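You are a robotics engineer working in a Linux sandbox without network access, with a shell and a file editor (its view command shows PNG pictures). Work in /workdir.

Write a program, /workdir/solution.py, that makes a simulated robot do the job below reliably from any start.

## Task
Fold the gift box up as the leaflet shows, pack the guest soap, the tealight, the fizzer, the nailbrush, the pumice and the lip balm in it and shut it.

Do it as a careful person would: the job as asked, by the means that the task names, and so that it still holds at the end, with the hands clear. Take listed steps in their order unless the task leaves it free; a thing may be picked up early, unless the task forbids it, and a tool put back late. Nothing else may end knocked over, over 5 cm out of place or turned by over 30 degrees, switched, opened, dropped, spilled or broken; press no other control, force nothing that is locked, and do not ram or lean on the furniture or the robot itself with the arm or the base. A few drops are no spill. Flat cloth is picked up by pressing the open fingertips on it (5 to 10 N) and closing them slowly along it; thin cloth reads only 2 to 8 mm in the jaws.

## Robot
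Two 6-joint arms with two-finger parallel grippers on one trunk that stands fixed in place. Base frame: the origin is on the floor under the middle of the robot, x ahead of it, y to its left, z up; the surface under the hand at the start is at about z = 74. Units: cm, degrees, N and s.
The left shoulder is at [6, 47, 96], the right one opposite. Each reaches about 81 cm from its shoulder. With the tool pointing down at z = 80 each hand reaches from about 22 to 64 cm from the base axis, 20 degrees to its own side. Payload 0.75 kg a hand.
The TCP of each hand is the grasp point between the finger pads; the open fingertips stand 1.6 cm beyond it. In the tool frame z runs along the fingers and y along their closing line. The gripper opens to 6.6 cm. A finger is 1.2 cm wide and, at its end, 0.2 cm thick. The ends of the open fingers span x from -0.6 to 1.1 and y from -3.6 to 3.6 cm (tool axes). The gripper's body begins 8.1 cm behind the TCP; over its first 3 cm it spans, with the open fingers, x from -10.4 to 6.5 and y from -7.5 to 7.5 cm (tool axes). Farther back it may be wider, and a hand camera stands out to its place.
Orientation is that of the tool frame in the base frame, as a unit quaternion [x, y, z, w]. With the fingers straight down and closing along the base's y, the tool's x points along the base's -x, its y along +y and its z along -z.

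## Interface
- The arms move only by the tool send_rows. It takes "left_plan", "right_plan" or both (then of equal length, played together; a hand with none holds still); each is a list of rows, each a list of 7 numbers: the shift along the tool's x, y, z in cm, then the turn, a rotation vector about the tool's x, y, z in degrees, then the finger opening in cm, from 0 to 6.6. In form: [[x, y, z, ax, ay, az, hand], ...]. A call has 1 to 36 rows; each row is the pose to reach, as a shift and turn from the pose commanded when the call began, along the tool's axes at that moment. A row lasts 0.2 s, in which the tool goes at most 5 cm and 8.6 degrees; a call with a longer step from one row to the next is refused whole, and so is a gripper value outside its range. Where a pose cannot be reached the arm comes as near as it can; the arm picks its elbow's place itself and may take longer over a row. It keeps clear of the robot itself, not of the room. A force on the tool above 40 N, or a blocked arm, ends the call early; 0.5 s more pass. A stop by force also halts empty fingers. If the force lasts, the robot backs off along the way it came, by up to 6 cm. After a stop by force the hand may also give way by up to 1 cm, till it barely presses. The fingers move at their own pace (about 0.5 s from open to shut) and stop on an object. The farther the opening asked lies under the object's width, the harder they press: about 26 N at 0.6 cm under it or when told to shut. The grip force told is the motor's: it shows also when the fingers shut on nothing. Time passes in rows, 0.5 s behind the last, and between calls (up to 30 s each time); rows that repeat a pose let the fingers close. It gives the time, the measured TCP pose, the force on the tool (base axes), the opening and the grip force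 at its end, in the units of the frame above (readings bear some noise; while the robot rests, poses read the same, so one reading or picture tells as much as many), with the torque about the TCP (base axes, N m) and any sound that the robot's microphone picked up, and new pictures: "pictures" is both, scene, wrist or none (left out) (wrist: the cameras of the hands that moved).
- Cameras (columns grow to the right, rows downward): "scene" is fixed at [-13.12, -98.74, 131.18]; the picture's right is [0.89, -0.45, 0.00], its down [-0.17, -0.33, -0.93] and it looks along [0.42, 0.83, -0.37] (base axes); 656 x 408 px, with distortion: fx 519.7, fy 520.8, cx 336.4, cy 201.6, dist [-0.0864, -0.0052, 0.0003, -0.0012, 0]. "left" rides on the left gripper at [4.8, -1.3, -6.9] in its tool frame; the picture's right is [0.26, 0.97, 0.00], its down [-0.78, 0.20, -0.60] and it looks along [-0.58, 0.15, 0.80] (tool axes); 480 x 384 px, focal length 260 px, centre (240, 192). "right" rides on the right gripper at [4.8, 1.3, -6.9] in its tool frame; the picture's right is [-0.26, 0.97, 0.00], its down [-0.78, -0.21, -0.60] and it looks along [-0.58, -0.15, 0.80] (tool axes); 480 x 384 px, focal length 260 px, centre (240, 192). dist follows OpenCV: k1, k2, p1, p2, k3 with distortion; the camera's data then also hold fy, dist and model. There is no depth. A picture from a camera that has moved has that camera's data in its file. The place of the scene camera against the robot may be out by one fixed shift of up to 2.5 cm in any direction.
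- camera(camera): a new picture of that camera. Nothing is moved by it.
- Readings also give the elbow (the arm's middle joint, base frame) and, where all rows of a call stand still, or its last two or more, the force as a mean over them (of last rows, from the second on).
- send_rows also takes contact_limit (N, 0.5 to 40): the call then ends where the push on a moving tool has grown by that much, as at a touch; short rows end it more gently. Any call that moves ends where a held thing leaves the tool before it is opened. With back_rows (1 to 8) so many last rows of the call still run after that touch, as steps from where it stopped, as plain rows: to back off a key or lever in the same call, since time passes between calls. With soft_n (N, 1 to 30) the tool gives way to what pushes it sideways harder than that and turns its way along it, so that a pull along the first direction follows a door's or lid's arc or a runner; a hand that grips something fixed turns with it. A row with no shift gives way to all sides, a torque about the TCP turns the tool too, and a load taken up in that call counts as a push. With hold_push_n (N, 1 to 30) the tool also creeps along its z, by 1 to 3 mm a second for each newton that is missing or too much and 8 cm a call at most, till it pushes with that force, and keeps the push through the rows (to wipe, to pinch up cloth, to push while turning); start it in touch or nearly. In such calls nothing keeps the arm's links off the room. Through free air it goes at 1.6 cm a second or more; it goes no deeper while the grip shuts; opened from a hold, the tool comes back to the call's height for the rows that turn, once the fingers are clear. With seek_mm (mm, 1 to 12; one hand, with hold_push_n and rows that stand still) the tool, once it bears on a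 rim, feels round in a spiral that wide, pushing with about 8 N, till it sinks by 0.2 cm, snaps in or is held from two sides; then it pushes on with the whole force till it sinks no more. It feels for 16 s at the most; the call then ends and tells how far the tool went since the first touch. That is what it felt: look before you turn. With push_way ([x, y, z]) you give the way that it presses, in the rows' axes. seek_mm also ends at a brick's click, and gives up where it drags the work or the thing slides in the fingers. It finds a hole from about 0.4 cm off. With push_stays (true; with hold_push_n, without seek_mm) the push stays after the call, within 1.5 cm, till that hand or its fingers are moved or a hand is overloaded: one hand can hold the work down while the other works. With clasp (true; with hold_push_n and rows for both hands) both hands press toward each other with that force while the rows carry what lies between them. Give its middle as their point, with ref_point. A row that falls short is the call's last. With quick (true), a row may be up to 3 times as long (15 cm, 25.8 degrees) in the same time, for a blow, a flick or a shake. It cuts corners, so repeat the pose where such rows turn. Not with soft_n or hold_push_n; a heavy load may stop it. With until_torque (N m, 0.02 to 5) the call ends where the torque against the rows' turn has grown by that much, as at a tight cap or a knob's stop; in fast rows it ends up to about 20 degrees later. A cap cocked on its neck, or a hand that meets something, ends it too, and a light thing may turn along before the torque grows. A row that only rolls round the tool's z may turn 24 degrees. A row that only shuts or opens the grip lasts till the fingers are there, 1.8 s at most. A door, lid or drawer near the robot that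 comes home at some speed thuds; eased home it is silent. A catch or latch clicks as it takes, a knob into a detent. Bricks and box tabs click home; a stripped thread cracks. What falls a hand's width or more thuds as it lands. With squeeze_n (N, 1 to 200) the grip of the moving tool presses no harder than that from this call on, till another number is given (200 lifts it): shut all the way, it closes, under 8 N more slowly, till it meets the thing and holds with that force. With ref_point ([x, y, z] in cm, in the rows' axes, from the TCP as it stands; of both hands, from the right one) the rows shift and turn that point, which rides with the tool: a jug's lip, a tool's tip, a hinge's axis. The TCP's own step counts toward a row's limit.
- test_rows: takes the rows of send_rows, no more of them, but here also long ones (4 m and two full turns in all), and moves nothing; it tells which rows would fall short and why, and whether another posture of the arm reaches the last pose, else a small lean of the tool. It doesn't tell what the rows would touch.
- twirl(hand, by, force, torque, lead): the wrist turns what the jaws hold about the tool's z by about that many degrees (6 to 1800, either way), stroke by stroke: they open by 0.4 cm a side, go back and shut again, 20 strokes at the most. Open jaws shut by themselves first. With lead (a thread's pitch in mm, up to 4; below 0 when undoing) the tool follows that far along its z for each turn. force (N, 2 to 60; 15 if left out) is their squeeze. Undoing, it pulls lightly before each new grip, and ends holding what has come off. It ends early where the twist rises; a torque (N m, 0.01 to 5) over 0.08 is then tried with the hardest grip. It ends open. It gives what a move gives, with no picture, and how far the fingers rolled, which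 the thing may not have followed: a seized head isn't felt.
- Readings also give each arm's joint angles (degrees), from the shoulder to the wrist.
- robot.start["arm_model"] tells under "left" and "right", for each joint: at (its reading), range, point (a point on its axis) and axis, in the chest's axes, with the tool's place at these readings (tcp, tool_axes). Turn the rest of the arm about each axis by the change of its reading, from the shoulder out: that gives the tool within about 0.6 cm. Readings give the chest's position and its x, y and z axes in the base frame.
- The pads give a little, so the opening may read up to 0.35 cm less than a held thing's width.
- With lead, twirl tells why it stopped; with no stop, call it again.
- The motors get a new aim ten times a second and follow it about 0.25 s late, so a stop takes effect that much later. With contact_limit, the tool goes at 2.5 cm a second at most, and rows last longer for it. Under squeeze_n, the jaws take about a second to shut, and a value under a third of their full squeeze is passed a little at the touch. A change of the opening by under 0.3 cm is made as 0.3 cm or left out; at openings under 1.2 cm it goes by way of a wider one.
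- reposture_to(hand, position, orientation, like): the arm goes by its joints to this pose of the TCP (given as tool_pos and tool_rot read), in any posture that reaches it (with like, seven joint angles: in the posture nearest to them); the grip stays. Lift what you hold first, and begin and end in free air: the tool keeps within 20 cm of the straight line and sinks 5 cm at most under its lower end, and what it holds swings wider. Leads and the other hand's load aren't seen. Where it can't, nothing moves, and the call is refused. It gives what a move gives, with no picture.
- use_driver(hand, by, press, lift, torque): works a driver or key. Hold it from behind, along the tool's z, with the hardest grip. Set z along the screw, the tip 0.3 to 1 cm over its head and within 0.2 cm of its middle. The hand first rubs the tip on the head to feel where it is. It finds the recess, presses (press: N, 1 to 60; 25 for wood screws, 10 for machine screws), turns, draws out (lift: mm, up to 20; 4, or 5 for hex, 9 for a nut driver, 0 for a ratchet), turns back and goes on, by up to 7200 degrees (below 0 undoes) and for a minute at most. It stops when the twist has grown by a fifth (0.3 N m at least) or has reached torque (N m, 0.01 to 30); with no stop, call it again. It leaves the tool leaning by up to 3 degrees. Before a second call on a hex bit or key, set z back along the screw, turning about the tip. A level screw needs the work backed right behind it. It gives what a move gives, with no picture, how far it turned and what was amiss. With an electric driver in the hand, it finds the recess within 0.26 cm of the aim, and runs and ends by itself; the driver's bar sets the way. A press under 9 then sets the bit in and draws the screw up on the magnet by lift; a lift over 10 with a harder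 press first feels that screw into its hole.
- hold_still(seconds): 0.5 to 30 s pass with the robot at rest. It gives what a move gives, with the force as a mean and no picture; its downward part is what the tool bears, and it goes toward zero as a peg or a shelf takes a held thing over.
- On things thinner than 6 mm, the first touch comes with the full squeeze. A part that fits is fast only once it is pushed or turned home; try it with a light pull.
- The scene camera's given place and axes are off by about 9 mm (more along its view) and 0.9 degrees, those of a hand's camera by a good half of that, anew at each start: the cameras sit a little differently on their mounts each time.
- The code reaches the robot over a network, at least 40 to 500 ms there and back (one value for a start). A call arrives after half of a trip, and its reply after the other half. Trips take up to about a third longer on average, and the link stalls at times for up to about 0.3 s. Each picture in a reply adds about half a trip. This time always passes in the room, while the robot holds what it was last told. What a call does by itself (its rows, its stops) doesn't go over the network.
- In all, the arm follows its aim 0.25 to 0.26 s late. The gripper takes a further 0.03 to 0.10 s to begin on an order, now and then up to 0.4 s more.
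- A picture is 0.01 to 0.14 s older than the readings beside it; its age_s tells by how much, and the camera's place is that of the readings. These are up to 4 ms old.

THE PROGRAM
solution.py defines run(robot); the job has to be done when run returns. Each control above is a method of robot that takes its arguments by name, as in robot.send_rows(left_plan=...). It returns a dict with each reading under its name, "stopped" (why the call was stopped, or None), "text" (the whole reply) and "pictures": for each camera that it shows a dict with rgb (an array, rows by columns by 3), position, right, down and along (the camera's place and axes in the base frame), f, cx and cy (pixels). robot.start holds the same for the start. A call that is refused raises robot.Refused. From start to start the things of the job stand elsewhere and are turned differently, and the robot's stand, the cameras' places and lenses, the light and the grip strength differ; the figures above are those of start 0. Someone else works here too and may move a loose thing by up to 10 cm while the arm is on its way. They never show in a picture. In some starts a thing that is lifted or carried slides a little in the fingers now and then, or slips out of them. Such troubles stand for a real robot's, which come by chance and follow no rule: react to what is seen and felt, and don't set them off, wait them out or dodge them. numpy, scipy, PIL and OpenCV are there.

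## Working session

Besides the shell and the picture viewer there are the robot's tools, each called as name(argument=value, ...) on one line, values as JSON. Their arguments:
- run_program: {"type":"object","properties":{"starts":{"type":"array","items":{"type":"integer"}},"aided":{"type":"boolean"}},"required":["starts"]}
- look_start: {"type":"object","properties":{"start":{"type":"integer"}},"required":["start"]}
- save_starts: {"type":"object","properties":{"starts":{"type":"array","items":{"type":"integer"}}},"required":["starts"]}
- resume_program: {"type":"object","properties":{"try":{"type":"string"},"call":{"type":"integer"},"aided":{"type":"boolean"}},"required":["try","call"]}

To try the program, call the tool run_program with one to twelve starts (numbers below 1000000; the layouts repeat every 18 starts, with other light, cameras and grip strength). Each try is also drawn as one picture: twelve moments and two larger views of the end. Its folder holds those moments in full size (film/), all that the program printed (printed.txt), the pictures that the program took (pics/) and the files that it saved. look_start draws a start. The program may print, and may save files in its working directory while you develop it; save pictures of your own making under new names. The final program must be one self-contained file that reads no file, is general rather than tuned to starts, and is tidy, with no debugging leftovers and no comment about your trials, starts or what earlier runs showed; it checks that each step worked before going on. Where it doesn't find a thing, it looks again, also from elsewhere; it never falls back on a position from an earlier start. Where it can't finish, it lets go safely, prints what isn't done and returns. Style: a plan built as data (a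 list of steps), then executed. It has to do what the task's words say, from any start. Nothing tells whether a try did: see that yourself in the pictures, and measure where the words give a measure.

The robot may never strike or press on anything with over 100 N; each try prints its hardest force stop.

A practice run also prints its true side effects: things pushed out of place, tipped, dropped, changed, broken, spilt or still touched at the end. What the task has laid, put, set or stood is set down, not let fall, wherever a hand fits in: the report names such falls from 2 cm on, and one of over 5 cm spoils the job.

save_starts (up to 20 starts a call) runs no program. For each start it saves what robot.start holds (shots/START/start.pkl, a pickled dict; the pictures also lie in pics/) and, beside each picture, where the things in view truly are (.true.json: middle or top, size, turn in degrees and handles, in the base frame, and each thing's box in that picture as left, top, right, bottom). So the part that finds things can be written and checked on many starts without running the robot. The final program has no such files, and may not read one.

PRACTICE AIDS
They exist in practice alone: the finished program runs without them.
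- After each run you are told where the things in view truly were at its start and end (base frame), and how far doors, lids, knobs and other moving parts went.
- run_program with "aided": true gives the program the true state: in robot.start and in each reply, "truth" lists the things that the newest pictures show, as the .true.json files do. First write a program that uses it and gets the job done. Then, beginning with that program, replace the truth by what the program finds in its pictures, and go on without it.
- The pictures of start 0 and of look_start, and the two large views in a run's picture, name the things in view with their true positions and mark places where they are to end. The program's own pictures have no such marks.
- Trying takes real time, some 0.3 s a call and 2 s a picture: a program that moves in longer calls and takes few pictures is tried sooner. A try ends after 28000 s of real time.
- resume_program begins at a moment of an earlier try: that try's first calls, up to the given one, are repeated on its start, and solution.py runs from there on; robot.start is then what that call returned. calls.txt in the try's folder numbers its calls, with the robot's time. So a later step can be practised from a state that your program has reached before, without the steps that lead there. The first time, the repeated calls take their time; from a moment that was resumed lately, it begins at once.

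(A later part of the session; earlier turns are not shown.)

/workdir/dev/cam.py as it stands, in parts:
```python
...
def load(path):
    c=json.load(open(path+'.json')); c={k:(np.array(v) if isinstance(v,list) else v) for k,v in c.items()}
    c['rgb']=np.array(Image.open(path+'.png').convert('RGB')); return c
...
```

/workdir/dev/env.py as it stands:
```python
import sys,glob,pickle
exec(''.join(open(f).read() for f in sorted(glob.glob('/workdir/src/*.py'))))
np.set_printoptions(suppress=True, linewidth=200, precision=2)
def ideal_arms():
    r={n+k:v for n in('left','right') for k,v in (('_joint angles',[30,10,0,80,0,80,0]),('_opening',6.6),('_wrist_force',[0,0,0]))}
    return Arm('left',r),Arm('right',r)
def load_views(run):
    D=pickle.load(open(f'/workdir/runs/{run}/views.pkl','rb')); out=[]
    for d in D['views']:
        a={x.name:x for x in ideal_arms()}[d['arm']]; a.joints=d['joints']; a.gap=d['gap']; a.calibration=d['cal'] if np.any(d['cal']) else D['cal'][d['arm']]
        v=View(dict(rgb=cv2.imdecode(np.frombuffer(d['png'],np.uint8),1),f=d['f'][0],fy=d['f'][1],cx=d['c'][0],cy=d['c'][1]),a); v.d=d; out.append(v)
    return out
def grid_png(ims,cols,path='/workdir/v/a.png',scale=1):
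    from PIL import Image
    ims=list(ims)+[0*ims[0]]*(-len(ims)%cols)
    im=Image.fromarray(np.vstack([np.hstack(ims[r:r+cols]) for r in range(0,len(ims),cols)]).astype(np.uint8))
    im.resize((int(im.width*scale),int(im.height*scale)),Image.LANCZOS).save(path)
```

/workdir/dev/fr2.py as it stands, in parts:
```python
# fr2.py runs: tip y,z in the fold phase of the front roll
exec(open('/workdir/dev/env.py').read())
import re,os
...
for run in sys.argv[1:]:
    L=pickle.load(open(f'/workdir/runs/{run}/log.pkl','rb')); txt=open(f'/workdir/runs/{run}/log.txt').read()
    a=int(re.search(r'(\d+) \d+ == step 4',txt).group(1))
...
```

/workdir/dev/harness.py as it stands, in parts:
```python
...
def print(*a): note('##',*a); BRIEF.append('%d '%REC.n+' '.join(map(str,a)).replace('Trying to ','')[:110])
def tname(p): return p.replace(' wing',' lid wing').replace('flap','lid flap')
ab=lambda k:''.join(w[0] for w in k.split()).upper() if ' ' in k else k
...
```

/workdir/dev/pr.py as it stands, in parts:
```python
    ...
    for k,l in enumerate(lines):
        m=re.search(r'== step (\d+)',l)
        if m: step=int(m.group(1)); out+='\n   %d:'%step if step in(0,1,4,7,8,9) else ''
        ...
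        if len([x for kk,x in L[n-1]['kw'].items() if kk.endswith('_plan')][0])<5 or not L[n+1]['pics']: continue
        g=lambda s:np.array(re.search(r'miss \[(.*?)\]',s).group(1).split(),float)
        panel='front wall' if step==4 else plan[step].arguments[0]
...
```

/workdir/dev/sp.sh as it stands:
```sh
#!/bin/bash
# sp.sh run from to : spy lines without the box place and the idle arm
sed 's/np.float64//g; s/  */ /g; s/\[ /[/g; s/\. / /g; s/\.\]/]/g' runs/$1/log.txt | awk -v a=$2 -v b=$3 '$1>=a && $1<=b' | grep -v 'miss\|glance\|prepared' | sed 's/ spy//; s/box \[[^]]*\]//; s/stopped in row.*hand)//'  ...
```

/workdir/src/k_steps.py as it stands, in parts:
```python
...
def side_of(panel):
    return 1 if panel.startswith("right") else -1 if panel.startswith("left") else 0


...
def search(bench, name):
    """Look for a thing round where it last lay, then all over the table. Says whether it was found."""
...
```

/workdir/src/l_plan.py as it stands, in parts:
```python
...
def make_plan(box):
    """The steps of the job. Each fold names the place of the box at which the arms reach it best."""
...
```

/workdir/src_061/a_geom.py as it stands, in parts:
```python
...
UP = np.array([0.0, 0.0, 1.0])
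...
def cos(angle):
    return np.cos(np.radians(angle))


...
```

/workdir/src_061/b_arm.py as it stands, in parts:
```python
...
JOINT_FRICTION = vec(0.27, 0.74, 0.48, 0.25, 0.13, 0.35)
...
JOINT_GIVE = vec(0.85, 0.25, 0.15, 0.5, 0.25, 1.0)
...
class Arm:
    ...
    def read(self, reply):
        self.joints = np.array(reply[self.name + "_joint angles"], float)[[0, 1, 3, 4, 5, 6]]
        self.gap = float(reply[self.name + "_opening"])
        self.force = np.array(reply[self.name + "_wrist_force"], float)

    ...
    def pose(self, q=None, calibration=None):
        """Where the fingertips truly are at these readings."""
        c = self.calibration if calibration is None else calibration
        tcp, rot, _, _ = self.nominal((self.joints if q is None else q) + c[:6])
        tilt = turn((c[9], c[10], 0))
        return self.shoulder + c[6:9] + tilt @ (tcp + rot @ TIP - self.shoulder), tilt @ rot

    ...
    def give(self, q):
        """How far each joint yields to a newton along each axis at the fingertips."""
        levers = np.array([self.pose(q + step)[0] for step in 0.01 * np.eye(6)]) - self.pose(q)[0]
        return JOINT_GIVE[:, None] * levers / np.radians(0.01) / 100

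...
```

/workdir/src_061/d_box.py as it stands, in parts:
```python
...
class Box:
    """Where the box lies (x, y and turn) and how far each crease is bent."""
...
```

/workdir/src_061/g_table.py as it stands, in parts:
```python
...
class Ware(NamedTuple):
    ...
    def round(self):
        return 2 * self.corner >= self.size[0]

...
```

```bash
cd /workdir && python dev/pr.py $(ls runs | grep '^06[12]_') 2>&1 | cut -c1-700
```

```text
start33   0: [27 e-0.1 z-0.0 > +0.0 z-0.1 = 11/14]  1: [50 e-0.1 z+0.1 > -0.2 z+0.4 = 14/13]  4: [104 e-0.0 z-0.0 > -1.8 z+0.6 = 3/-0] [108 e-0.1 z-0.0 > -1.4 z+0.3 = 10/10]
start34   0: [26 e-0.1 z+0.0 > -0.9 z+0.7 = 0/2] [32 e-0.1 z+0.2 > -0.9 z+0.7 = 4/4] [38 e+0.0 z-0.0 > +0.2 z+0.1 = 13/13]  1: [80 e-0.1 z+0.0 > -4.9 z-0.5 = 6/6] [86 e-0.1 z+0.1 > -2.7 z-0.5 = 33/11]  4: [141 e-0.0 z+0.0 > -0.7 z+0.3 = 6/6]  7: [223 e-0.0 z-0.0 > -3.3 z-0.4 = 2/-1] [227 e-0.1 z-0.1 > -0.3 z-0.0 = 15/15]  8: [247 e+0.0 z+0.0 > -1.5 z+0.6 = 11/9]  9: [277 e-0.0 z+0.0 > +0.2 z-0.4 = 8/10]
start35   0: [27 e-0.1 z+0.0 > -1.0 z+0.8 = 0/6] [33 e-0.1 z+0.1 > +0.6 z-0.3 = 8/12]  1: [67 e-0.1 z+0.1 > -0.2 z+0.3 = 13/12]  4: [119 e-0.1 z+0.0 > -0.8 z+0.2 = 2/4]
start37   0: [35 e-0.1 z+0.1 > -0.1 z-0.1 = 11/9]  1: [66 e-0.1 z+0.2 > -0.0 z-0.0 = 11/9]  4: [120 e-0.0 z+0.1 > -0.3 z+0.1 = 4/7]
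start39   0: [27 e-0.1 z-0.0 > -0.1 z+0.0 = 12/10]  1: [72 e-0.1 z+0.0 > -3.7 z-0.4 = 0/0] [76 e-0.1 z+0.1 > -0.1 z+0.2 = 14/12]  4: [130 e-0.1 z-0.0 > -1.7 z+0.4 = 1/-2] [134 e-0.2 z-0.0 > -1.4 z+0.3 = 9/8]  7: [235 e-0.1 z+0.0 > -3.0 z-0.2 = 0/2] [239 e+0.0 z-0.1 > -0.1 z+0.3 = 15/16]  8: [259 e-0.0 z+0.1 > -1.5 z+0.6 = 2/3] [266 e-0.0 z+0.1 > -0.2 z+0.3 = 16/16]  9: [295 e-0.1 z-0.0 > +0.1 z-0.2 = 9/9]
start40   0: [35 e-0.1 z-0.1 > +0.2 z-0.7 = 7/9]  1: [80 e-0.1 z-0.0 > -4.6 z-0.4 = 5/5] [86 e+0.0 z+0.1 > -2.6 z-0.4 = 33/15]  4: [138 e+0.0 z-0.1 > -1.9 z+0.4 = 1/-2] [142 e-0.1 z+0.0 > -1.5 z+0.2 = 9/8]  7: [229 e+0.0 z-0.0 > -2.9 z-0.5 = 0/-2] [233 e-0.1 z+0.0 > -0.2 z+0.1 = 13/13]  8: [254 e-0.0 z+0.0 > -0.1 z+0.1 = 13/13]  9: [282 e-0.1 z-0.1 > +0.1 z-0.8 = 6/6] [288 e-0.1 z-0.0 > +0.1 z-0.3 = 13/13]
start42   0: [27 e-0.1 z+0.0 > +0.2 z-0.4 = 8/6] [33 e+0.0 z-0.0 > -0.7 z+0.6 = 23/23]  1: [67 e-0.2 z+0.1 > -0.1 z+0.2 = 12/10]  4: [143 e-0.0 z+0.1 > -1.6 z+0.3 = 1/-2] [147 e-0.1 z+0.1 > -1.1 z+0.3 = 7/7]  7: [220 e-0.1 z+0.1 > -3.4 z-0.5 = 6/1] [224 e-0.2 z+0.1 > -0.5 z+0.1 = 17/15]  8: [244 e-0.1 z+0.1 > -1.4 z+0.6 = 2/3] [250 e-0.1 z+0.1 > -0.1 z+0.3 = 15/13]  9: [278 e-0.2 z+0.1 > -1.5 z+0.8 = 0/4] [284 e+0.0 z-0.0 > +0.3 z-0.2 = 9/10]
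start43   0: [36 e-0.1 z+0.2 > -0.1 z+0.1 = 12/12]  1: [79 e-0.1 z+0.1 > -6.5 z-0.1 = 8/7]  4: [130 e-0.0 z+0.1 > -0.5 z+0.4 = 5/5]  7: [204 e-0.0 z+0.1 > +0.1 z+0.2 = 13/12]  8: [225 e+0.1 z-0.1 > -1.4 z+0.6 = 12/10]  9: [254 e-0.1 z+0.1 > -2.1 z+0.8 = 0/0] [258 e-0.0 z-0.0 > -2.4 z+0.8 = 0/1] [262 e-0.1 z-0.0 > -2.8 z+0.8 = 0/1] [266 e-0.1 z-0.0 > -2.6 z+0.8 = 1/1] [270 e-0.0 z+0.0 > -2.6 z+0.8 = 1/1] [274 e-0.1 z-0.0 > -2.6 z+0.9 = 1/2] [278 e-0.1 z+0.0 > -2.3 z+0.8 = 1/1] [282 e-0.0 z+0.0 > -2.5 z+0.7 = 1/1] [295 e-0.1 z-0.0 > +0.1 z-0.2 = 11/10]
start44   0: [43 e+0.0 z-0.0 > +0.0 z-0.1 = 11/13]  1: [76 e-0.2 z-0.0 > -0.2 z+0.1 = 12/10]  4: [129 e+0.1 z+0.0 > -0.4 z+0.3 = 4/2] [135 e+0.0 z+0.1 > -0.7 z+0.2 = 9/9]  7: [288 e+0.0 z+0.1 > -3.4 z-0.0 = 10/7]  8: [308 e-0.0 z+0.1 > -1.6 z+0.7 = 3/0] [312 e-0.1 z+0.1 > -0.3 z+0.4 = 18/18]  9: [340 e-0.0 z-0.1 > -0.1 z-0.1 = 10/11]
start45   0: [27 e-0.0 z+0.0 > -0.0 z+0.1 = 13/11]  1: [69 e-0.1 z+0.1 > -0.1 z+0.1 = 12/13]  4: [122 e-0.1 z+0.1 > -0.7 z+0.3 = 6/8]  7: [190 e-0.1 z-0.0 > -2.8 z-0.4 = 0/-3] [194 e-0.1 z+0.1 > -0.1 z-0.2 = 10/7]  8: [215 e-0.1 z-0.0 > -0.2 z+0.3 = 16/15]  9: [244 e-0.1 z+0.0 > -2.3 z+0.9 = 0/0] [248 e-0.2 z-0.0 > -2.7 z+0.8 = 1/1] [252 e-0.1 z-0.1 > -2.8 z+0.8 = 1/2] [256 e-0.0 z-0.1 > -2.7 z+0.8 = 1/1] [260 e+0.0 z+0.0 > -2.7 z+0.8 = 1/1] [264 e-0.1 z-0.0 > -2.6 z+0.9 = 1/1] [268 e-0.0 z-0.0 > -2.5 z+0.9 = 1/1] [272 e-0.1 z-0.1 > -2.6 z+0.8 = 1/1] [285 e-0.0 z-0.1 > +0.1 z-0.1 = 12/11]
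start47   0: [27 e-0.0 z+0.0 > +0.1 z-0.1 = 10/8]  1: [51 e-0.1 z-0.0 > -5.6 z-0.3 = 2/2] [55 e-0.2 z-0.0 > -3.1 z-0.1 = 36/3]  4: [119 e+0.0 z-0.0 > -1.3 z+0.6 = 1/1] [125 e-0.1 z-0.0 > -1.3 z+0.5 = 1/1] [131 e+0.0 z-0.1 > -0.5 z+0.3 = 6/6]  7: [208 e-0.0 z-0.1 > -3.1 z-0.3 = 0/-4] [212 e+0.0 z-0.0 > -4.1 z-0.2 = 9/3] [216 e-0.2 z+0.0 > -2.4 z-0.4 = 32/1] [220 e-2.4 z+0.1 > -3.0 z-1.6 = 36/35]  8: [241 e-0.0 z-0.0 > -1.4 z+0.7 = 3/2] [247 e+0.0 z+0.1 > -0.3 z+0.4 = 19/18]  9: [276 e-0.2 z+0.1 > -2.4 z+0.9 = 0/0] [280 e-0.1 z-0.0 > -2.6 z+0.9 = 1/2] [284 e-0.2 z-0.0 > -2.8 z+0.8 = 1/2] [288 e-0.1 z+0.0 > -0.0 z-0.3 = 9/10]
start48   0: [26 e-0.1 z+0.1 > -1.7 z+0.8 = 0/1] [30 e-0.1 z+0.1 > +0.3 z-0.4 = 8/9]  1: [65 e-0.1 z+0.1 > -6.0 z+0.0 = 11/11]  4: [129 e-0.0 z+0.1 > -1.7 z+0.4 = 1/-1] [133 e-0.0 z-0.0 > -1.2 z+0.2 = 9/9]
start33   0: [28 e-0.1 z-0.0 > -1.8 z+0.8 = 0/-6] [32 e-0.2 z+0.0 > -2.1 z+0.8 = 0/-6] [36 e-0.2 z+0.0 > -2.5 z+0.8 = 3/-5] [40 e-0.2 z+0.0 > -0.7 z+0.2 = 17/11]  1: [73 e-0.1 z+0.2 > -0.1 z+0.3 = 14/11]  4:
start35   0: [28 e-0.1 z+0.0 > -1.0 z+0.8 = 0/6] [52 e+0.0 z+0.1 > -1.0 z+0.8 = 0/6] [58 e-0.1 z-0.0 > -1.1 z+0.8 = 1/6] [117 e-0.1 z+0.0 > -0.9 z+0.8 = 2/6] [141 e-0.0 z+0.1 > +0.0 z-0.1 = 12/14]  1: [175 e-0.2 z+0.1 > -0.2 z+0.2 = 14/12]  4:
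start36   0: [36 e-0.0 z-0.1 > -0.3 z+0.3 = 17/16]  1: [76 e-0.1 z+0.1 > -0.1 z+0.1 = 12/12]  4:
start37   0: [35 e-0.2 z-0.0 > -0.4 z+0.1 = 14/10]  1: [68 e-0.1 z+0.1 > -0.0 z+0.1 = 12/12]  4:
start38   0: [27 e-0.2 z+0.0 > -0.2 z-0.1 = 11/13]  1: [67 e-0.1 z-0.0 > -4.7 z-0.5 = 7/7] [73 e-0.1 z+0.0 > -2.5 z-0.5 = 31/19]  4:
start41   0: [37 e-0.1 z+0.1 > +0.2 z-0.3 = 9/7]
start44   0: [44 e-0.1 z-0.0 > -0.1 z+0.1 = 12/13]  1: [90 e-0.1 z-0.0 > -0.1 z+0.2 = 12/11]  4:
start46   0: [37 e-0.1 z+0.0 > +0.1 z-0.3 = 8/6]  1: [97 e-0.1 z+0.0 > -0.1 z+0.2 = 13/11]  4:
start48   0: [27 e-0.1 z+0.0 > -1.7 z+0.8 = 2/3] [31 e-0.1 z-0.1 > +0.2 z-0.2 = 13/15]  1: [84 e-0.1 z+0.0 > -5.9 z-0.3 = 7/7]  4:
start49   0: [27 e-0.1 z+0.0 > -1.9 z+0.9 = 8/7]  1: [69 e-0.1 z+0.0 > -3.8 z-0.6 = 0/-1] [73 e-0.1 z+0.1 > -0.1 z+0.1 = 12/11]  4:
start50   0: [36 e-0.3 z+0.0 > -0.1 z-0.6 = 7/6] [42 e-0.1 z+0.0 > -0.7 z+0.5 = 22/21]  1: [82 e+0.1 z+0.1 > -0.1 z+0.3 = 14/13]  4:
start51   0: [28 e-0.1 z+0.0 > -1.8 z+0.8 = 0/-8] [32 e-0.1 z+0.0 > -2.1 z+0.7 = 3/-7] [36 e-0.2 z+0.0 > -1.4 z+0.3 = 22/10]  1: [76 e+0.1 z+0.1 > +0.0 z+0.3 = 13/11]  4:
{0: '29/40', 1: '26/29', 4: '13/20', 7: '11/16', 8: '9/12', 9: '9/29'}
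```

```bash
cd /workdir && cat > dev/bd.py <<'E'
# bd.py runs: every bending of a side: the last touches (radial, z miss | F radial, F z) and the outcome
exec(open('/workdir/dev/env.py').read())
import re
steps=[int(x) for x in sys.argv[1].split(',')]
for run in sys.argv[2:]:
    lines=open(f'/workdir/runs/{run}/log.txt').read().split('\n'); Vs=pickle.load(open(f'/workdir/runs/{run}/views.pkl','rb'))['views']
    plan=make_plan(Box(Vs[0]['place'])); step=None; seq=[]; out=[]
    for l in lines+['0 0 end']:
        if not l: continue
        m=re.search(r'== step (\d+)',l)
        if m: step=int(m.group(1))
        if step not in steps: continue
        n=int(l.split()[0]) if l.split()[0].isdigit() else 0
        if ' miss ' in l and (not seq or n-seq[-1][0]<=1):
            a,b=[np.array(x.split(),float) for x in re.findall(r'\[(.*?)\]',l)]; seq.append((n,a,b)); continue
        if len(seq)>=4 and ('!!' in l or 'glance' in l):
            panel=plan[step].arguments[0]; sg=-side_of(panel) or 1; ax=0 if side_of(panel) else 1
            v=[v for v in Vs if v['n']>seq[-1][0] and 'post' in v]; t=v[0]['truth'].get(panel.replace(' wing',' lid wing').replace('flap','lid flap'),{}).get('now',0) if v else 0
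            if t>30 or '!!' in l: out.append('  %d@%d '%(step,seq[0][0])+' '.join('%+.1f,%+.1f|%d,%d'%(sg*a[ax],a[2],sg*b[ax],b[2]) for _,a,b in seq[2:])+(' STOP' if '!!' in l else '')+' => %.0f'%t)
        seq=[]
        if ' miss ' in l: a,b=[np.array(x.split(),float) for x in re.findall(r'\[(.*?)\]',l)]; seq=[(n,a,b)]
    print(run); print('\n'.join(out))
E
python dev/bd.py 0,1 061_start33 061_start37 061_start39 061_start40 061_start42 061_start44 061_start48 062_start33 062_start36 062_start41 062_start44 062_start46 062_start48 062_start49
```

```text
061_start33
  0@32 +0.2,+0.2|-12,6 +0.0,+0.2|-13,11 -0.2,+0.7|-18,25 +0.1,+0.3|-10,20 +0.2,+0.1|0,19 => 86
  1@55 +0.7,+0.0|-7,2 +0.0,+0.6|-5,12 -0.6,+1.0|-5,16 -0.5,+0.8|-4,17 -0.4,+0.7|-6,20 -0.3,+0.6|-7,20 => 85
061_start37
  0@40 +0.9,+0.3|-10,8 +0.4,+0.6|-10,14 +0.0,+1.1|-6,20 +0.2,+0.7|-6,18 +0.4,+0.4|-2,17 => 88
  1@71 +0.4,-0.0|-12,-4 -0.1,+0.4|-10,8 -0.6,+1.0|-3,19 -0.5,+0.9|-5,19 -0.3,+0.7|-5,22 -0.1,+0.2|-5,17 => 89
061_start39
  0@32 +0.2,+0.1|-11,5 -0.1,+0.3|-16,14 -0.3,+0.8|-21,27 +0.1,+0.2|-7,21 => 84
  0@43 +0.1,-0.1|-11,5 -0.0,-0.1|-15,12 -0.3,+0.4|-21,26 -0.2,+0.4|-21,27 -0.3,+0.5|-14,28 -0.2,+0.5|-9,29 => 94
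  1@81 +0.6,-0.1|-13,-4 +0.0,+0.4|-10,7 -0.6,+0.9|-4,17 -0.5,+0.8|-5,19 -0.4,+0.7|-7,20 -0.3,+0.5|-6,19 => 86
061_start40
  0@40 +0.6,+0.1|-13,5 +0.1,+0.4|-15,14 -0.1,+1.0|-20,25 +0.2,+0.3|-9,21 => 84
  0@50 +0.3,-0.2|-13,4 -0.1,+0.0|-16,12 -0.3,+0.7|-20,26 STOP => 91
  1@91 +0.4,-0.0|-12,-4 -0.2,+0.3|-7,11 -0.8,+0.9|-3,17 -0.7,+0.8|-7,18 -0.6,+0.6|-2,19 -0.5,+0.4|-8,20 => 86
061_start42
  0@38 +0.4,+0.2|-14,6 +0.0,+0.4|-18,13 -0.2,+0.8|-22,24 +0.2,+0.3|-7,17 => 83
  0@48 +0.0,-0.2|-14,5 -0.1,-0.1|-18,13 -0.4,+0.5|-25,24 -0.4,+0.5|-18,27 -0.4,+0.5|-7,26 -0.4,+0.5|-7,27 => 93
  1@72 +0.6,+0.1|-11,-3 -0.0,+0.5|-6,11 -0.6,+0.9|-3,15 -0.5,+0.9|-5,15 -0.3,+0.7|-3,18 -0.3,+0.6|-4,18 => 84
  1@84 +0.5,-0.4|-8,0 -0.2,+0.0|-7,10 -1.0,+0.8|-5,15 -0.9,+0.7|-2,17 -0.9,+0.6|-6,17 -0.8,+0.5|-2,18 => 90
061_start44
  0@48 +0.4,+0.1|-10,5 +0.1,+0.4|-13,13 -0.1,+0.8|-18,24 +0.2,+0.4|-5,20 +0.3,+0.1|-8,19 => 85
  1@81 +0.5,-0.1|-10,-3 -0.1,+0.4|-9,8 -0.6,+1.0|-3,17 -0.6,+0.9|-5,17 -0.4,+0.7|-4,18 -0.3,+0.6|-4,19 => 84
061_start48
  0@35 +0.1,+0.0|-16,7 -0.1,+0.1|-17,11 -0.4,+0.7|-24,24 -0.2,+0.5|-13,23 -0.0,+0.1|-6,19 => 84
  0@46 -0.0,-0.2|-15,5 -0.3,-0.1|-20,14 -0.6,+0.5|-24,26 -0.5,+0.5|-24,27 -0.6,+0.4|-17,29 -0.6,+0.4|-19,32 => 93
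  1@70 +0.6,+0.1|-11,-2 +0.0,+0.5|-6,10 -0.7,+0.9|-2,17 -0.6,+0.8|-6,16 -0.5,+0.7|-5,18 -0.4,+0.7|-6,20 => 83
  1@82 +0.5,-0.2|-7,4 -0.2,+0.3|-5,14 -1.1,+0.9|-4,16 -1.1,+0.8|-4,20 -1.1,+0.8|-3,20 -1.0,+0.6|-3,20 => 90
062_start33
  0@45 +0.3,+0.2|-12,6 -0.0,+0.3|-14,15 -0.2,+0.7|-21,26 => 78
  0@54 +0.0,-0.2|-13,5 -0.3,+0.1|-17,16 -0.4,+0.5|-16,25 -0.4,+0.4|-16,27 -0.4,+0.4|-15,27 => 91
  1@78 +0.8,+0.1|-8,1 -0.1,+0.4|-4,11 -0.8,+0.8|-5,15 -0.7,+0.7|-3,17 -0.6,+0.7|-6,18 -0.6,+0.6|-6,21 => 83
  1@90 +0.6,-0.1|-4,7 -0.0,+0.4|-4,15 -0.8,+1.0|-1,21 -0.8,+0.9|-2,25 -0.6,+0.7|-3,24 -0.5,+0.4|-3,24 => 91
062_start36
  0@41 +0.7,+0.0|-12,5 +0.2,+0.4|-13,13 +0.0,+0.9|-15,22 => 78
  0@50 +0.3,-0.3|-14,4 -0.1,+0.1|-16,15 -0.2,+0.5|-15,23 => 86
  1@81 +0.6,-0.0|-12,-3 -0.1,+0.4|-8,8 -0.5,+1.1|-4,20 -0.4,+0.9|-2,21 -0.2,+0.7|-5,23 +0.0,+0.2|-6,20 => 86
062_start41
  0@42 +0.6,-0.0|-13,5 +0.2,+0.3|-14,13 -0.1,+0.8|-20,23 => 77
  0@51 +0.2,-0.2|-13,4 -0.2,+0.3|-19,16 STOP => 0
062_start44
  0@49 +0.5,+0.1|-10,4 +0.1,+0.4|-12,12 +0.0,+0.8|-15,25 +0.2,+0.5|-9,22 +0.3,+0.1|-6,20 => 85
  0@60 +0.2,-0.1|-12,4 +0.1,-0.1|-12,11 -0.1,+0.4|-16,22 -0.1,+0.4|-14,23 -0.1,+0.4|-10,24 -0.1,+0.4|-5,28 => 93
  1@95 +0.5,-0.0|-11,-3 -0.2,+0.5|-8,8 -0.6,+0.9|-4,17 -0.6,+0.8|-2,20 -0.5,+0.7|-5,20 -0.3,+0.4|-4,20 => 86
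062_start46
  0@42 +0.4,+0.2|-12,6 +0.2,+0.3|-13,13 -0.1,+0.7|-18,25 => 75
  0@51 +0.0,-0.2|-12,5 -0.3,+0.2|-19,17 STOP => 84
  0@70 +0.4,-0.3|-8,4 -0.1,+0.1|-13,18 -0.3,+0.5|-11,26 => 89
  1@102 +0.7,-0.1|-11,-3 +0.0,+0.4|-8,9 -0.4,+1.0|-4,16 -0.4,+0.9|-5,17 -0.3,+0.7|-3,16 -0.2,+0.7|-5,18 => 84
  1@114 +0.4,-0.5|-10,-2 -0.3,+0.1|-6,12 -0.9,+0.8|-5,15 -0.9,+0.7|-6,15 -0.9,+0.6|-5,17 -0.7,+0.4|-3,17 => 90
062_start48
  0@36 +0.2,+0.1|-14,7 -0.1,+0.2|-18,12 -0.4,+0.6|-21,23 => 76
  0@45 +0.1,-0.2|-16,4 -0.3,+0.2|-21,16 STOP => 83
  0@64 +0.1,-0.3|-14,4 -0.3,+0.1|-22,17 STOP => 89
  1@89 +0.8,+0.2|-9,-2 +0.1,+0.7|-6,11 -0.6,+1.0|-4,13 -0.5,+1.0|-6,17 -0.4,+0.8|-4,16 -0.3,+0.7|-8,17 => 83
  1@101 +0.7,-0.3|-7,4 -0.1,+0.3|-6,14 -1.1,+0.9|-4,15 -1.0,+0.8|-5,15 -1.0,+0.8|-7,20 -1.0,+0.7|-3,20 => 89
062_start49
  0@32 +0.3,+0.2|-14,7 -0.0,+0.1|-15,12 -0.2,+0.7|-20,24 => 75
  0@41 +0.1,-0.1|-14,6 -0.3,+0.2|-21,16 -0.2,+0.6|-12,22 -0.3,+0.5|-5,24 -0.2,+0.5|-3,25 -0.2,+0.5|-2,27 => 92
  1@78 +0.6,-0.1|-11,-3 -0.1,+0.3|-8,8 -0.7,+0.9|-6,16 -0.6,+0.8|-7,16 -0.5,+0.8|-5,18 -0.4,+0.6|-9,21 => 83
  1@90 +0.4,-0.4|-6,-2 -0.2,+0.2|-2,15 -1.1,+0.8|-5,16 -1.1,+0.8|-3,19 -1.1,+0.8|-6,20 -1.1,+0.7|-7,23 => 88
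```

```bash
cd /workdir && cat > dev/t33.py <<'E'
exec(open('/workdir/dev/env.py').read())
for run,name,a,b in (('062_start33','',47,59),('062_start48','',37,49),('061_start48','',36,53),('062_start41','',52,56)):
    L=[e for e in pickle.load(open(f'/workdir/runs/{run}/log.pkl','rb')) if a<=e['n']<=b]
    arms={x.name:x for x in ideal_arms()}
    n=[x for x in arms if x+'_plan' in L[0]['kw'] and L[0]['kw'][x+'_plan'][-1][6]>6][0]; arm=arms[n]; print(run,n)
    for e in L:
        if n+'_plan' not in e['kw']: continue
        arm.read(e['reply']); arm.calibration=e['arms'][n]['cal']; aim=e['arms'][n]['aim']; drag=e['arms'][n]['drag']
        G=arm.give(arm.joints); J=G/JOINT_GIVE[:,None]
        d=aim+JOINT_FRICTION*drag-arm.joints
        F=-np.linalg.lstsq(J,d/JOINT_GIVE,rcond=None)[0]
        gz=(arm.pose(arm.joints+G@UP)[0]-arm.pose()[0])[2]
        print(e['n'],len(e['kw'][n+'_plan']),'read',arm.force,'model',F.round(),'d',d.round(1),'gz %.3f'%gz,(e['reply']['stopped'] or '')[:70])
E
python dev/t33.py
```

```text
062_start33 left
47 1 read [-10.2   5.5   6.4] model [-11.  13.  14.] d [-1.1  1.2 -0.7 -0.6 -0.2 -0. ] gz 0.151 
48 1 read [-10.7  10.7  14.9] model [-17.  23.  22.] d [-0.4  1.9 -1.  -0.8 -0.4  0.1] gz 0.153 
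49 2 read [-14.6  17.8  26.5] model [-21.  30.  33.] d [ 0.2  2.8 -0.6 -0.8 -1.5 -0.6] gz 0.154 
50 16 read [ 0.9 -1.3 -4.7] model [ 0. -0. -6.] d [ 0.1 -0.7 -0.3 -0.1  0.2  0.1] gz 0.137 
51 5 read [ 7.1 -5.3 -4.6] model [ 5. -8. -8.] d [-0.2 -0.8  0.1 -0.7  0.2  1.2] gz 0.124 
52 2 read [-6.3  6.8  1.4] model [-9. 18.  9.] d [-0.   0.9 -1.2 -0.2  0.6 -0. ] gz 0.134 
53 10 read [-9.   5.3  3. ] model [-8. 11.  8.] d [-0.6  0.7 -0.7 -0.2  0.2  0.4] gz 0.139 
54 1 read [-8.6  9.2  4.1] model [-7. 12.  9.] d [ 0.3  0.7 -0.6  0.1 -0.1 -0.1] gz 0.142 
55 2 read [-10.1   7.7   3.1] model [-9. 11.  8.] d [-0.8  0.6 -0.7 -0.5 -0.2  0.8] gz 0.147 
56 2 read [-11.1   6.6   4.8] model [-12.  13.  12.] d [-1.   0.9 -0.6 -0.7 -0.5  0.6] gz 0.150 
57 2 read [-13.1  11.   15.5] model [-18.  22.  22.] d [-0.8  1.7 -0.8 -0.8 -0.9  0.3] gz 0.153 
58 2 read [-10.4  14.6  25.2] model [-20.  29.  33.] d [ 0.4  2.7 -0.6 -0.6 -1.4 -0.4] gz 0.154 
59 1 read [-10.5  14.1  26.6] model [-17.  23.  33.] d [ 0.   2.9 -0.2 -0.8 -1.5 -0.4] gz 0.154 
062_start48 right
37 1 read [-13.9  -8.4   5.3] model [-14. -14.  12.] d [-1.4  1.1 -0.9 -0.4 -0.1  0.1] gz 0.162 
38 1 read [-12.1  -7.6   6.8] model [-12. -11.  12.] d [-1.1  1.1 -0.5 -0.5 -0.4  0.2] gz 0.166 
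39 1 read [-14.4 -12.3  12.4] model [-17. -20.  19.] d [-0.5  1.9 -0.8 -0.3 -0.4 -0. ] gz 0.169 
40 2 read [-15.  -17.6  22.6] model [-22. -28.  31.] d [ 0.2  2.6 -0.4 -0.8 -1.8 -0.3] gz 0.170 
41 15 read [ 1.2  0.7 -5.2] model [-1. -2. -6.] d [ 0.2 -0.9 -0.3  0.2 -0.3 -0. ] gz 0.149 
42 9 read [-4.1 -9.5  0.6] model [-5. -6.  5.] d [ 0.1  0.6 -0.2 -0.1 -0.2  0.4] gz 0.141 
43 7 read [10.   9.4 -3.8] model [ 6. 10. -7.] d [-0.2 -0.8  0.6  0.9 -0.3 -0.5] gz 0.150 
44 10 read [-11.5  -7.5   2. ] model [ -8. -10.   8.] d [-0.5  0.6 -0.5  0.  -0.2  0.3] gz 0.154 
45 1 read [-9.4 -9.2  2.9] model [-10. -16.  10.] d [ 0.2  1.  -1.  -0.2  0.3  0.8] gz 0.158 
46 2 read [-12.7  -9.    2.8] model [-12. -13.  10.] d [-0.9  0.8 -0.8 -0.2 -0.1  0.5] gz 0.164 
47 2 read [-13.9  -7.8   4.5] model [-11. -11.  11.] d [-1.1  1.  -0.6 -0.6 -0.2  0.6] gz 0.169 
48 2 read [-16.2 -15.4  16.1] model [-18. -22.  22.] d [-0.3  1.9 -0.6 -0.3 -1.1 -0.3] gz 0.171 
49 2 read [ 0.7 -1.   2.2] model [-30. -38.  40.] d [ 0.5  3.3 -0.5 -0.6 -2.5 -1.2] gz 0.172 stopped in row 2 (right hand): the force on the tool passed its limit 
061_start48 right
36 1 read [-15.   -9.5   4.5] model [-17. -18.  13.] d [-1.5  1.1 -1.2 -0.5 -0.1  0.5] gz 0.163 
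37 1 read [-13.8  -8.8   7.2] model [-12. -10.  12.] d [-1.3  1.  -0.4 -0.5 -0.5  0.1] gz 0.168 
38 2 read [-12.9 -11.1  11.4] model [-14. -16.  17.] d [-0.5  1.6 -0.5 -0.4 -0.6 -0.4] gz 0.171 
39 2 read [-17.9 -18.5  23.6] model [-23. -28.  31.] d [-0.   2.8 -0.5 -0.5 -1.6 -0.5] gz 0.172 
40 1 read [-9.8 -9.3 23.3] model [-18. -19.  30.] d [-0.6  2.8  0.3 -1.  -1.8 -0.6] gz 0.172 
41 1 read [-5.4 -2.9 19.3] model [-10.  -9.  25.] d [-0.7  2.7  0.6 -1.3 -1.  -0.6] gz 0.173 
42 16 read [ 1.4  0.6 -4.9] model [-1. -2. -5.] d [ 0.2 -0.8 -0.3  0.2 -0.2 -0.1] gz 0.151 
43 9 read [ -5.8 -13.   -0.3] model [-4. -5.  4.] d [ 0.2  0.7 -0.4 -0.2  0.2  0.5] gz 0.143 
44 7 read [10.   9.2 -2.7] model [ 5.  7. -6.] d [-0.1 -0.7  0.4  0.8 -0.1 -0.5] gz 0.156 
45 10 read [-12.1  -7.9   2.4] model [-10. -12.   9.] d [-0.7  0.9 -0.8  0.2  0.3 -0. ] gz 0.161 
46 1 read [-10.3  -8.5   3.9] model [-10. -15.  11.] d [ 0.3  1.  -0.8  0.   0.1  0.3] gz 0.162 
47 2 read [-12.8  -9.3   2.1] model [-11. -11.   9.] d [-1.   0.8 -0.5  0.2 -0.4 -0.1] gz 0.167 
48 2 read [-12.7  -7.7   5.4] model [-11. -10.  11.] d [-1.3  1.  -0.5 -0.3 -0.3 -0.1] gz 0.172 
49 2 read [-16.2 -13.1  13.6] model [-18. -19.  20.] d [-1.   1.7 -0.7 -0.7 -0.8  0. ] gz 0.174 
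50 2 read [-17.7 -19.5  25.5] model [-27. -35.  34.] d [ 0.3  3.1 -1.  -0.9 -1.2 -0.5] gz 0.175 
51 1 read [-17.6 -18.8  27.2] model [-23. -28.  35.] d [ 0.1  3.2 -0.3 -1.1 -1.7 -0.4] gz 0.176 
52 1 read [-11.7 -14.8  29.4] model [-21. -24.  36.] d [-0.2  3.4  0.1 -1.2 -1.8 -0.5] gz 0.175 
53 1 read [-14.3 -14.6  31.8] model [-19. -21.  37.] d [-0.3  3.6  0.4 -1.6 -2.  -0.6] gz 0.175 
062_start41 right
52 2 read [-12.  -10.8   2.1] model [-8. -8.  7.] d [-1.3  0.6 -0.3 -0.6 -0.4  0.4] gz 0.173 
53 2 read [-11.  -10.9   4.5] model [-13. -13.  12.] d [-1.6  1.3 -1.  -0.9  0.4  0. ] gz 0.177 
54 2 read [-15.1 -16.5  15.8] model [-21. -27.  24.] d [-1.4  2.4 -1.2 -0.8 -0.4 -0.1] gz 0.178 
55 2 read [0.7 0.5 2. ] model [-28. -41.  40.] d [-0.1  3.6 -0.6 -0.8 -2.2  0.3] gz 0.179 stopped in row 2 (right hand): the force on the tool passed its limit 
56 8 read [-12.6 -15.7   0.9] model [ -8. -10.   4.] d [-0.2  0.9 -1.3 -0.2  0.9  0.1] gz 0.193 
```

```bash
cd /workdir && grep -n "== step\|##" runs/062_start48/log.txt | cut -c1-140; python dev/fr2.py $(ls runs | grep '^062_' | grep -v 41) 061_start44; sed -n 1,200p dev/ck.py
```

```text
2:19 47 == step 0 fold up the near side
25:49 119 ## Trying to fold up the near side: stopped in row 2 (right hand): the force on the tool passed its limit at 40 N (the readings ar
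35:68 154 ## Trying to fold up the near side: stopped in row 2 (right hand): the force on the tool passed its limit at 40 N (the readings ar
37:75 168 == step 1 fold up the far side
64:110 239 == step 2 turn in the right front ear
72:130 289 == step 3 turn in the left front ear
77:141 324 == step 4 roll the front wall over and lock it
122:170 411 ## Trying to roll the front wall over and lock it: stopped in row 4 (right hand): the force on the tool passed its limit at 40 N
129:177 425 ## ^^^^
nominal -11.3,6.8 -7.5,7.1 -6.5,6.0 -6.0,5.0 -5.6,4.1 -5.5,3.5 -5.5,2.5 -5.8,1.4 -5.9,0.3
33 l  -11.0,7.0 -7.2,6.5 -6.3,5.5 -5.8,4.4 -5.7,3.4 -5.2,3.2 -5.2,2.7 -5.5,1.8 -5.6,0.5 | 90 91 83 88 err [ 0.1 -0.5 -0.4]
35 r  -10.9,7.1 -7.1,6.6 -6.1,5.5 -5.7,4.5 -5.6,4.1 -5.7,3.1 -5.7,2.6 -5.8,1.3 -6.0,0.5 | 83 88 84 81 err [-0.1  0.   0.1]
36 l  -10.9,7.4 -7.2,6.6 -6.5,5.6 -6.1,4.5 -5.9,3.7 -5.9,3.1 -5.8,2.7 -6.1,1.8 -6.4,0.7 | 86 87 85 86 err [0.  0.  0.3]
37 r  -10.9,7.4 -7.3,6.6 -6.3,5.6 -6.0,4.5 -5.8,3.7 -5.6,3.1 -5.6,2.7 -5.7,1.8 -6.0,0.6 | 84 88 87 85 err [-0.1 -0.2  0.3]
38 l  -10.9,6.9 -7.3,6.6 -6.4,5.5 -6.0,4.4 -5.8,3.8 -5.8,2.9 -5.7,2.6 -6.0,1.7 | 88 87 81 89 err [-0.2  0.2  0.6]
44 l  -11.0,6.8 -7.2,6.5 -6.4,5.6 -5.9,4.5 -5.8,3.5 -5.7,3.0 -5.6,2.6 -6.0,1.6 -6.0,0.6 -6.4,0.6 | 86 92 90 88 err [-0.2  0.1  0.1]
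46 l  -10.8,7.2 -7.1,6.6 -6.4,5.6 -5.9,4.4 -5.8,3.4 -5.9,2.7 -5.9,2.3 -6.1,1.3 -6.3,0.6 | 89 87 81 86 err [-0.6  0.2  1.2]
48 r  -11.0,6.9 -7.5,6.5 -6.5,5.5 -6.0,4.4 -5.7,4.6 -5.5,5.1 -8.7,8.6 -8.7,8.7 -9.0,8.6 -27.6,34.3 | 83 87 88 80 err [0.1 0.  0. ]
49 l  -10.9,6.9 -7.6,6.4 -6.4,5.5 -6.0,4.5 -5.8,3.7 -5.7,3.0 -5.6,2.7 -5.8,1.9 -6.0,0.6 -6.3,0.6 | 88 92 82 90 err [ 0.  -0.1  0.1]
50 l  -11.1,6.9 -7.8,6.3 -6.7,5.4 -6.2,4.4 -6.0,4.2 -5.7,3.5 -5.7,2.5 -5.9,1.3 | 88 84 84 88 err [-0.1 -0.   0.6]
51 l  -11.2,7.0 -7.2,6.6 -6.1,5.6 -5.8,4.5 -5.6,3.6 -5.5,3.1 -5.5,2.7 -5.7,1.3 | 87 86 81 89 err [ 0.1 -0.1  0.1]
44 l  -11.1,6.8 -7.4,6.4 -6.4,5.4 -6.0,4.3 -5.6,4.2 -5.5,4.3 -5.6,4.4 -8.7,8.0 -8.7,8.0 -8.9,8.0 | 85 85 88 88 err [-0.2  0.  -0.3]
# helper: bench from a checkpoint on the ideal robot
import os
os.environ['OMP_NUM_THREADS']=os.environ['OPENBLAS_NUM_THREADS']='1'
src=open('/workdir/dev/dry.py').read(); exec(src[:src.index('CW=carry_ware')])
def from_ck(run,k):
    st=pickle.load(open(f'/workdir/runs/{run}/ck_{k}.pkl','rb')); f=Fake(); hands=Hands(f); f.hands=hands; b=Bench(hands)
    for a,d in zip(hands.arms,st['arms']): a.__dict__.update(d)
    b.__dict__.update(st['rest']); b.box=Box(st['place'],st['angles']); return b
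```

```bash
cd /workdir && dev/sp.sh 062_start48 141 171 l | cut -c1-150; echo; grep -n "== step 4" runs/062_start35/log.txt runs/062_start36/log.txt; dev/sp.sh 062_start35 225 262 l | tail -28
```

```text
141 == step 4 roll the front wall over and lock it
142  r [1.9 -28.2 34.5] F[8 4 4]
143  r [1.9 -28.3 34.5] F[7 5 4]
144  r [1.8 -28.3 34.4] F[6 3 3]
145  r [1.8 -28.3 34.5] F[5 3 2]
146  r [1.8 -28.3 34.4] F[5 2 3]
147  r [1.8 -28.3 34.4] F[5 3 2]
148  r [0.1 -15.3 6.2] F[2 1 4]
149  r [0 -15.5 0.5] F[-1 0 18]
150  r [-0.2 -14.2 0.5] F[-2 -12 -3]
151 FW=1 WT=-1  r [-0.9 -11.2 7.1] F[-1 -2 -6]
152  r [0.1 -15.3 6.5] F[-1 -3 -5]
153  r [0.1 -15.5 0.5] F[-3 -1 15]
154  r [-0 -14 0.5] F[1 -9 -3]
155 FW=31 IW=10 RS=87 WT=11  r [-0.5 -11.7 7.1] F[-1 -5 -6]
156 FW=9 IW=0 WT=0  r [0.5 -15.6 6.5] F[-1 -2 -6]
157  r [-1.4 -17 18.6] F[10 4 -2]
158  r [0.7 -27.8 34.2] F[-1 -2 -6]
159  r [0.7 -27.9 34.3] F[1 -1 -6]
160  r [0.8 -27.9 34.5] F[2 -1 -3]
161  r [0.8 -27.8 34.6] F[3 -0 -4]
162  r [0.7 -27.8 34.6] F[2 0 -2]
163  r [0.7 -27.8 34.6] F[2 0 -2]
164  r [0 -18.8 6.4] F[2 2 2]
165 FW=75 IW=6 RFE=87 RS=83 WT=8  r [-0.2 -11 6.9] F[-8 -7 2]
166 FW=93 IW=12 LFE=118 RFE=114 WT=21  r [-0.4 -7.4 6.5] F[-8 -12 3]
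167 LS=82 RFE=116 RS=82 WT=44  r [-0.4 -6.4 5.5] F[-8 -10 6]
168 LFE=116 RFE=118 WT=66  r [-0.4 -6 4.4] F[-8 -9 7]
169 IW=22 LS=83 RS=83 WT=62  r [-0.1 -5.7 4.6] F[-14 -16 19]
170 !! : the force on the tool passed its limit at 40 N (the reading []
170 FW=92 IW=28 LS=84 RFE=117 RS=84 WT=61  r [-0.1 -5.5 5.1] F[6 5 3]
170 ## Trying to roll the front wall over and lock it: : the force on the tool passed its limit at 40 N (the readings are from aft
171 FW=52 IW=11 LFE=89 RFE=83 WT=33  r [-0.2 -8.7 8.6] F[9 9 -4]

runs/062_start35/log.txt:128:220 600 == step 4 roll the front wall over and lock it
runs/062_start36/log.txt:60:122 313 == step 4 roll the front wall over and lock it
238  r [-3.9 -25.2 34.3] F[6 0 2]
239  r [-0.1 -18.8 6.4] F[4 -0 4]
240 FW=71 IW=7 LFE=86 RS=84 WT=18  r [-0.2 -10.9 7.1] F[-3 -3 -6]
241 FW=92 IW=11 LFE=103 WT=27  r [-0.7 -7.1 6.6] F[-10 -9 3]
242 IW=12 LFE=104 WT=47  r [-0.8 -6.1 5.5] F[-9 -8 5]
243 IW=17 WT=61  r [-0.7 -5.8 4.5] F[-11 -7 9]
244 FW=91 IW=38 LFE=103 LS=85 RS=85 WT=57  r [-0.4 -5.7 4.1] F[-9 -7 12]
245 IW=47 LFE=94 LS=87 RS=87 WT=73  r [-0.4 -5.7 3.1] F[-11 -12 8]
246 IW=55 LS=88 RS=88 WT=75  r [-0.3 -5.7 2.6] F[-11 -15 10]
247 !! : the held thing left the tool; the commanded pose is now the []
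247 FW=87 IW=67 LFE=89 LS=89 RS=89 WT=78  r [-0.1 -6.1 1.5] F[-3 -3 0]
248 FW=91 IW=66 WT=75  r [-0.2 -5.9 1.3] F[1 -6 8]
249 FW=90 IW=68 WT=78  r [-0.2 -6.1 0.5] F[-1 -3 19]
250 FW=89 IW=79 WT=79  r [-0.2 -6.5 0.5] F[4 -1 2]
251 !! : the held thing left the tool; the commanded pose is now the []
251 IW=97 WT=70  r [-0.2 -6.8 0.5] F[1 1 0]
252  r [-0.2 -6.8 0.5] F[-11 -13 6]
253 !! : the held thing left the tool; the commanded pose is now the []
253 FW=90 IW=107  r [-0.1 -7.2 0.5] F[0 0 -0]
254 IW=108 LFE=90  r [-0.1 -7.3 0.5] F[-10 -14 6]
255 IW=110 WT=71  r [-0.2 -7.3 0.5] F[9 6 2]
255 ## Trying to roll the front wall over and lock it: TEST abort.
256 FW=52 IW=64 LFE=87 WT=45  r [-0.6 -7.4 7.2] F[-1 -1 -5]
257  r [-0.6 -7.1 7.4] F[0 -1 -5]
259  r [-3.8 -24.9 34.3] F[8 3 4]
261 RFE=86  r [-4 -24.9 34.3] F[7 2 2]
262  r [-3.4 -9.6 18.4] F[-14 -5 -1]
262 ## ^^^^
```

```bash
cd /workdir && cat > dev/sd.py <<'E'
# sd.py runs: true (estimated) side angles at the start of steps
exec(open('/workdir/dev/env.py').read())
import re
for run in sys.argv[1:]:
    txt=open(f'/workdir/runs/{run}/log.txt').read(); Vs=pickle.load(open(f'/workdir/runs/{run}/views.pkl','rb'))['views']
    near='right' if cos(Vs[0]['place'][2])<0 else 'left'; far='left' if near=='right' else 'right'; s=run[-11:]
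    for k in (2,3,4,5):
        m=re.search(r'(\d+) \d+ == step %d '%k,txt)
        if not m: break
        v=[v for v in Vs if 'post' in v and v['n']<=int(m.group(1))][-1]
        s+=' | '+' '.join('%.0f(%.0f)'%(v['truth'].get(x+' side',{}).get('now',0),v['post'][1][x+' side']) for x in(near,far))
        if k==4: s+=' ears '+' '.join('%.0f'%v['truth'].get(x+' front ear',{}).get('now',0) for x in(near,far))
    print(s)
E
python dev/sd.py $(ls runs | grep '^06[12]_')
```

```text
061_start33 | 86(86) 85(86) | 86(87) 86(85) | 86(87) 86(86) ears 87 82
061_start34 | 90(92) 85(85) | 90(91) 85(85) | 92(93) 85(86) ears 88 82 | 90(90) 89(89)
061_start35 | 94(96) 90(88) | 90(91) 90(90) | 82(82) 90(91) ears 84 81
061_start37 | 88(90) 89(88) | 88(90) 89(89) | 86(88) 89(89) ears 87 85
061_start39 | 90(91) 86(87) | 90(91) 86(86) | 90(90) 86(86) ears 89 82 | 90(90) 89(88)
061_start40 | 90(91) 86(86) | 90(89) 86(87) | 91(89) 86(88) ears 88 82 | 90(90) 89(89)
061_start42 | 93(96) 90(89) | 90(90) 90(91) | 90(88) 90(91) ears 87 86 | 90(90) 90(90)
061_start43 | 90(90) 84(85) | 90(90) 85(86) | 92(90) 85(86) ears 90 92 | 92(92) 89(88)
061_start44 | 85(86) 84(85) | 85(86) 85(84) | 85(84) 85(87) ears 88 88 | 85(86) 81(79)
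061_start45 | 90(92) 87(86) | 90(91) 87(86) | 92(93) 87(87) ears 87 81 | 90(90) 90(90)
061_start47 | 85(86) 87(88) | 85(86) 88(87) | 86(87) 88(88) ears 88 87 | 89(88) 90(89)
061_start48 | 93(95) 90(90) | 90(90) 90(91) | 86(86) 90(91) ears 87 81
062_start33 | 91(91) 91(90) | 90(91) 92(91) | 91(91) 92(92) ears 88 83
062_start35 | 93(93) 89(87) | 90(91) 88(88) | 83(82) 88(89) ears 84 81
062_start36 | 86(86) 86(86) | 86(86) 86(86) | 87(88) 86(87) ears 87 85
062_start37 | 87(90) 88(87) | 87(90) 88(88) | 84(86) 88(89) ears 87 85
062_start38 | 87(89) 91(91) | 87(88) 91(91) | 87(89) 91(91) ears 89 81
062_start41
062_start44 | 89(91) 86(87) | 89(90) 87(86) | 92(93) 86(87) ears 88 90
062_start46 | 89(90) 90(89) | 89(90) 90(90) | 87(86) 90(89) ears 86 81
062_start48 | 89(90) 89(89) | 89(87) 89(91) | 83(84) 89(89) ears 88 80
062_start49 | 90(90) 88(88) | 90(90) 88(88) | 92(92) 88(88) ears 90 82
062_start50 | 89(88) 87(87) | 89(87) 88(88) | 84(85) 88(88) ears 88 84
062_start51 | 90(90) 86(86) | 90(91) 87(86) | 86(87) 87(87) ears 89 81
```

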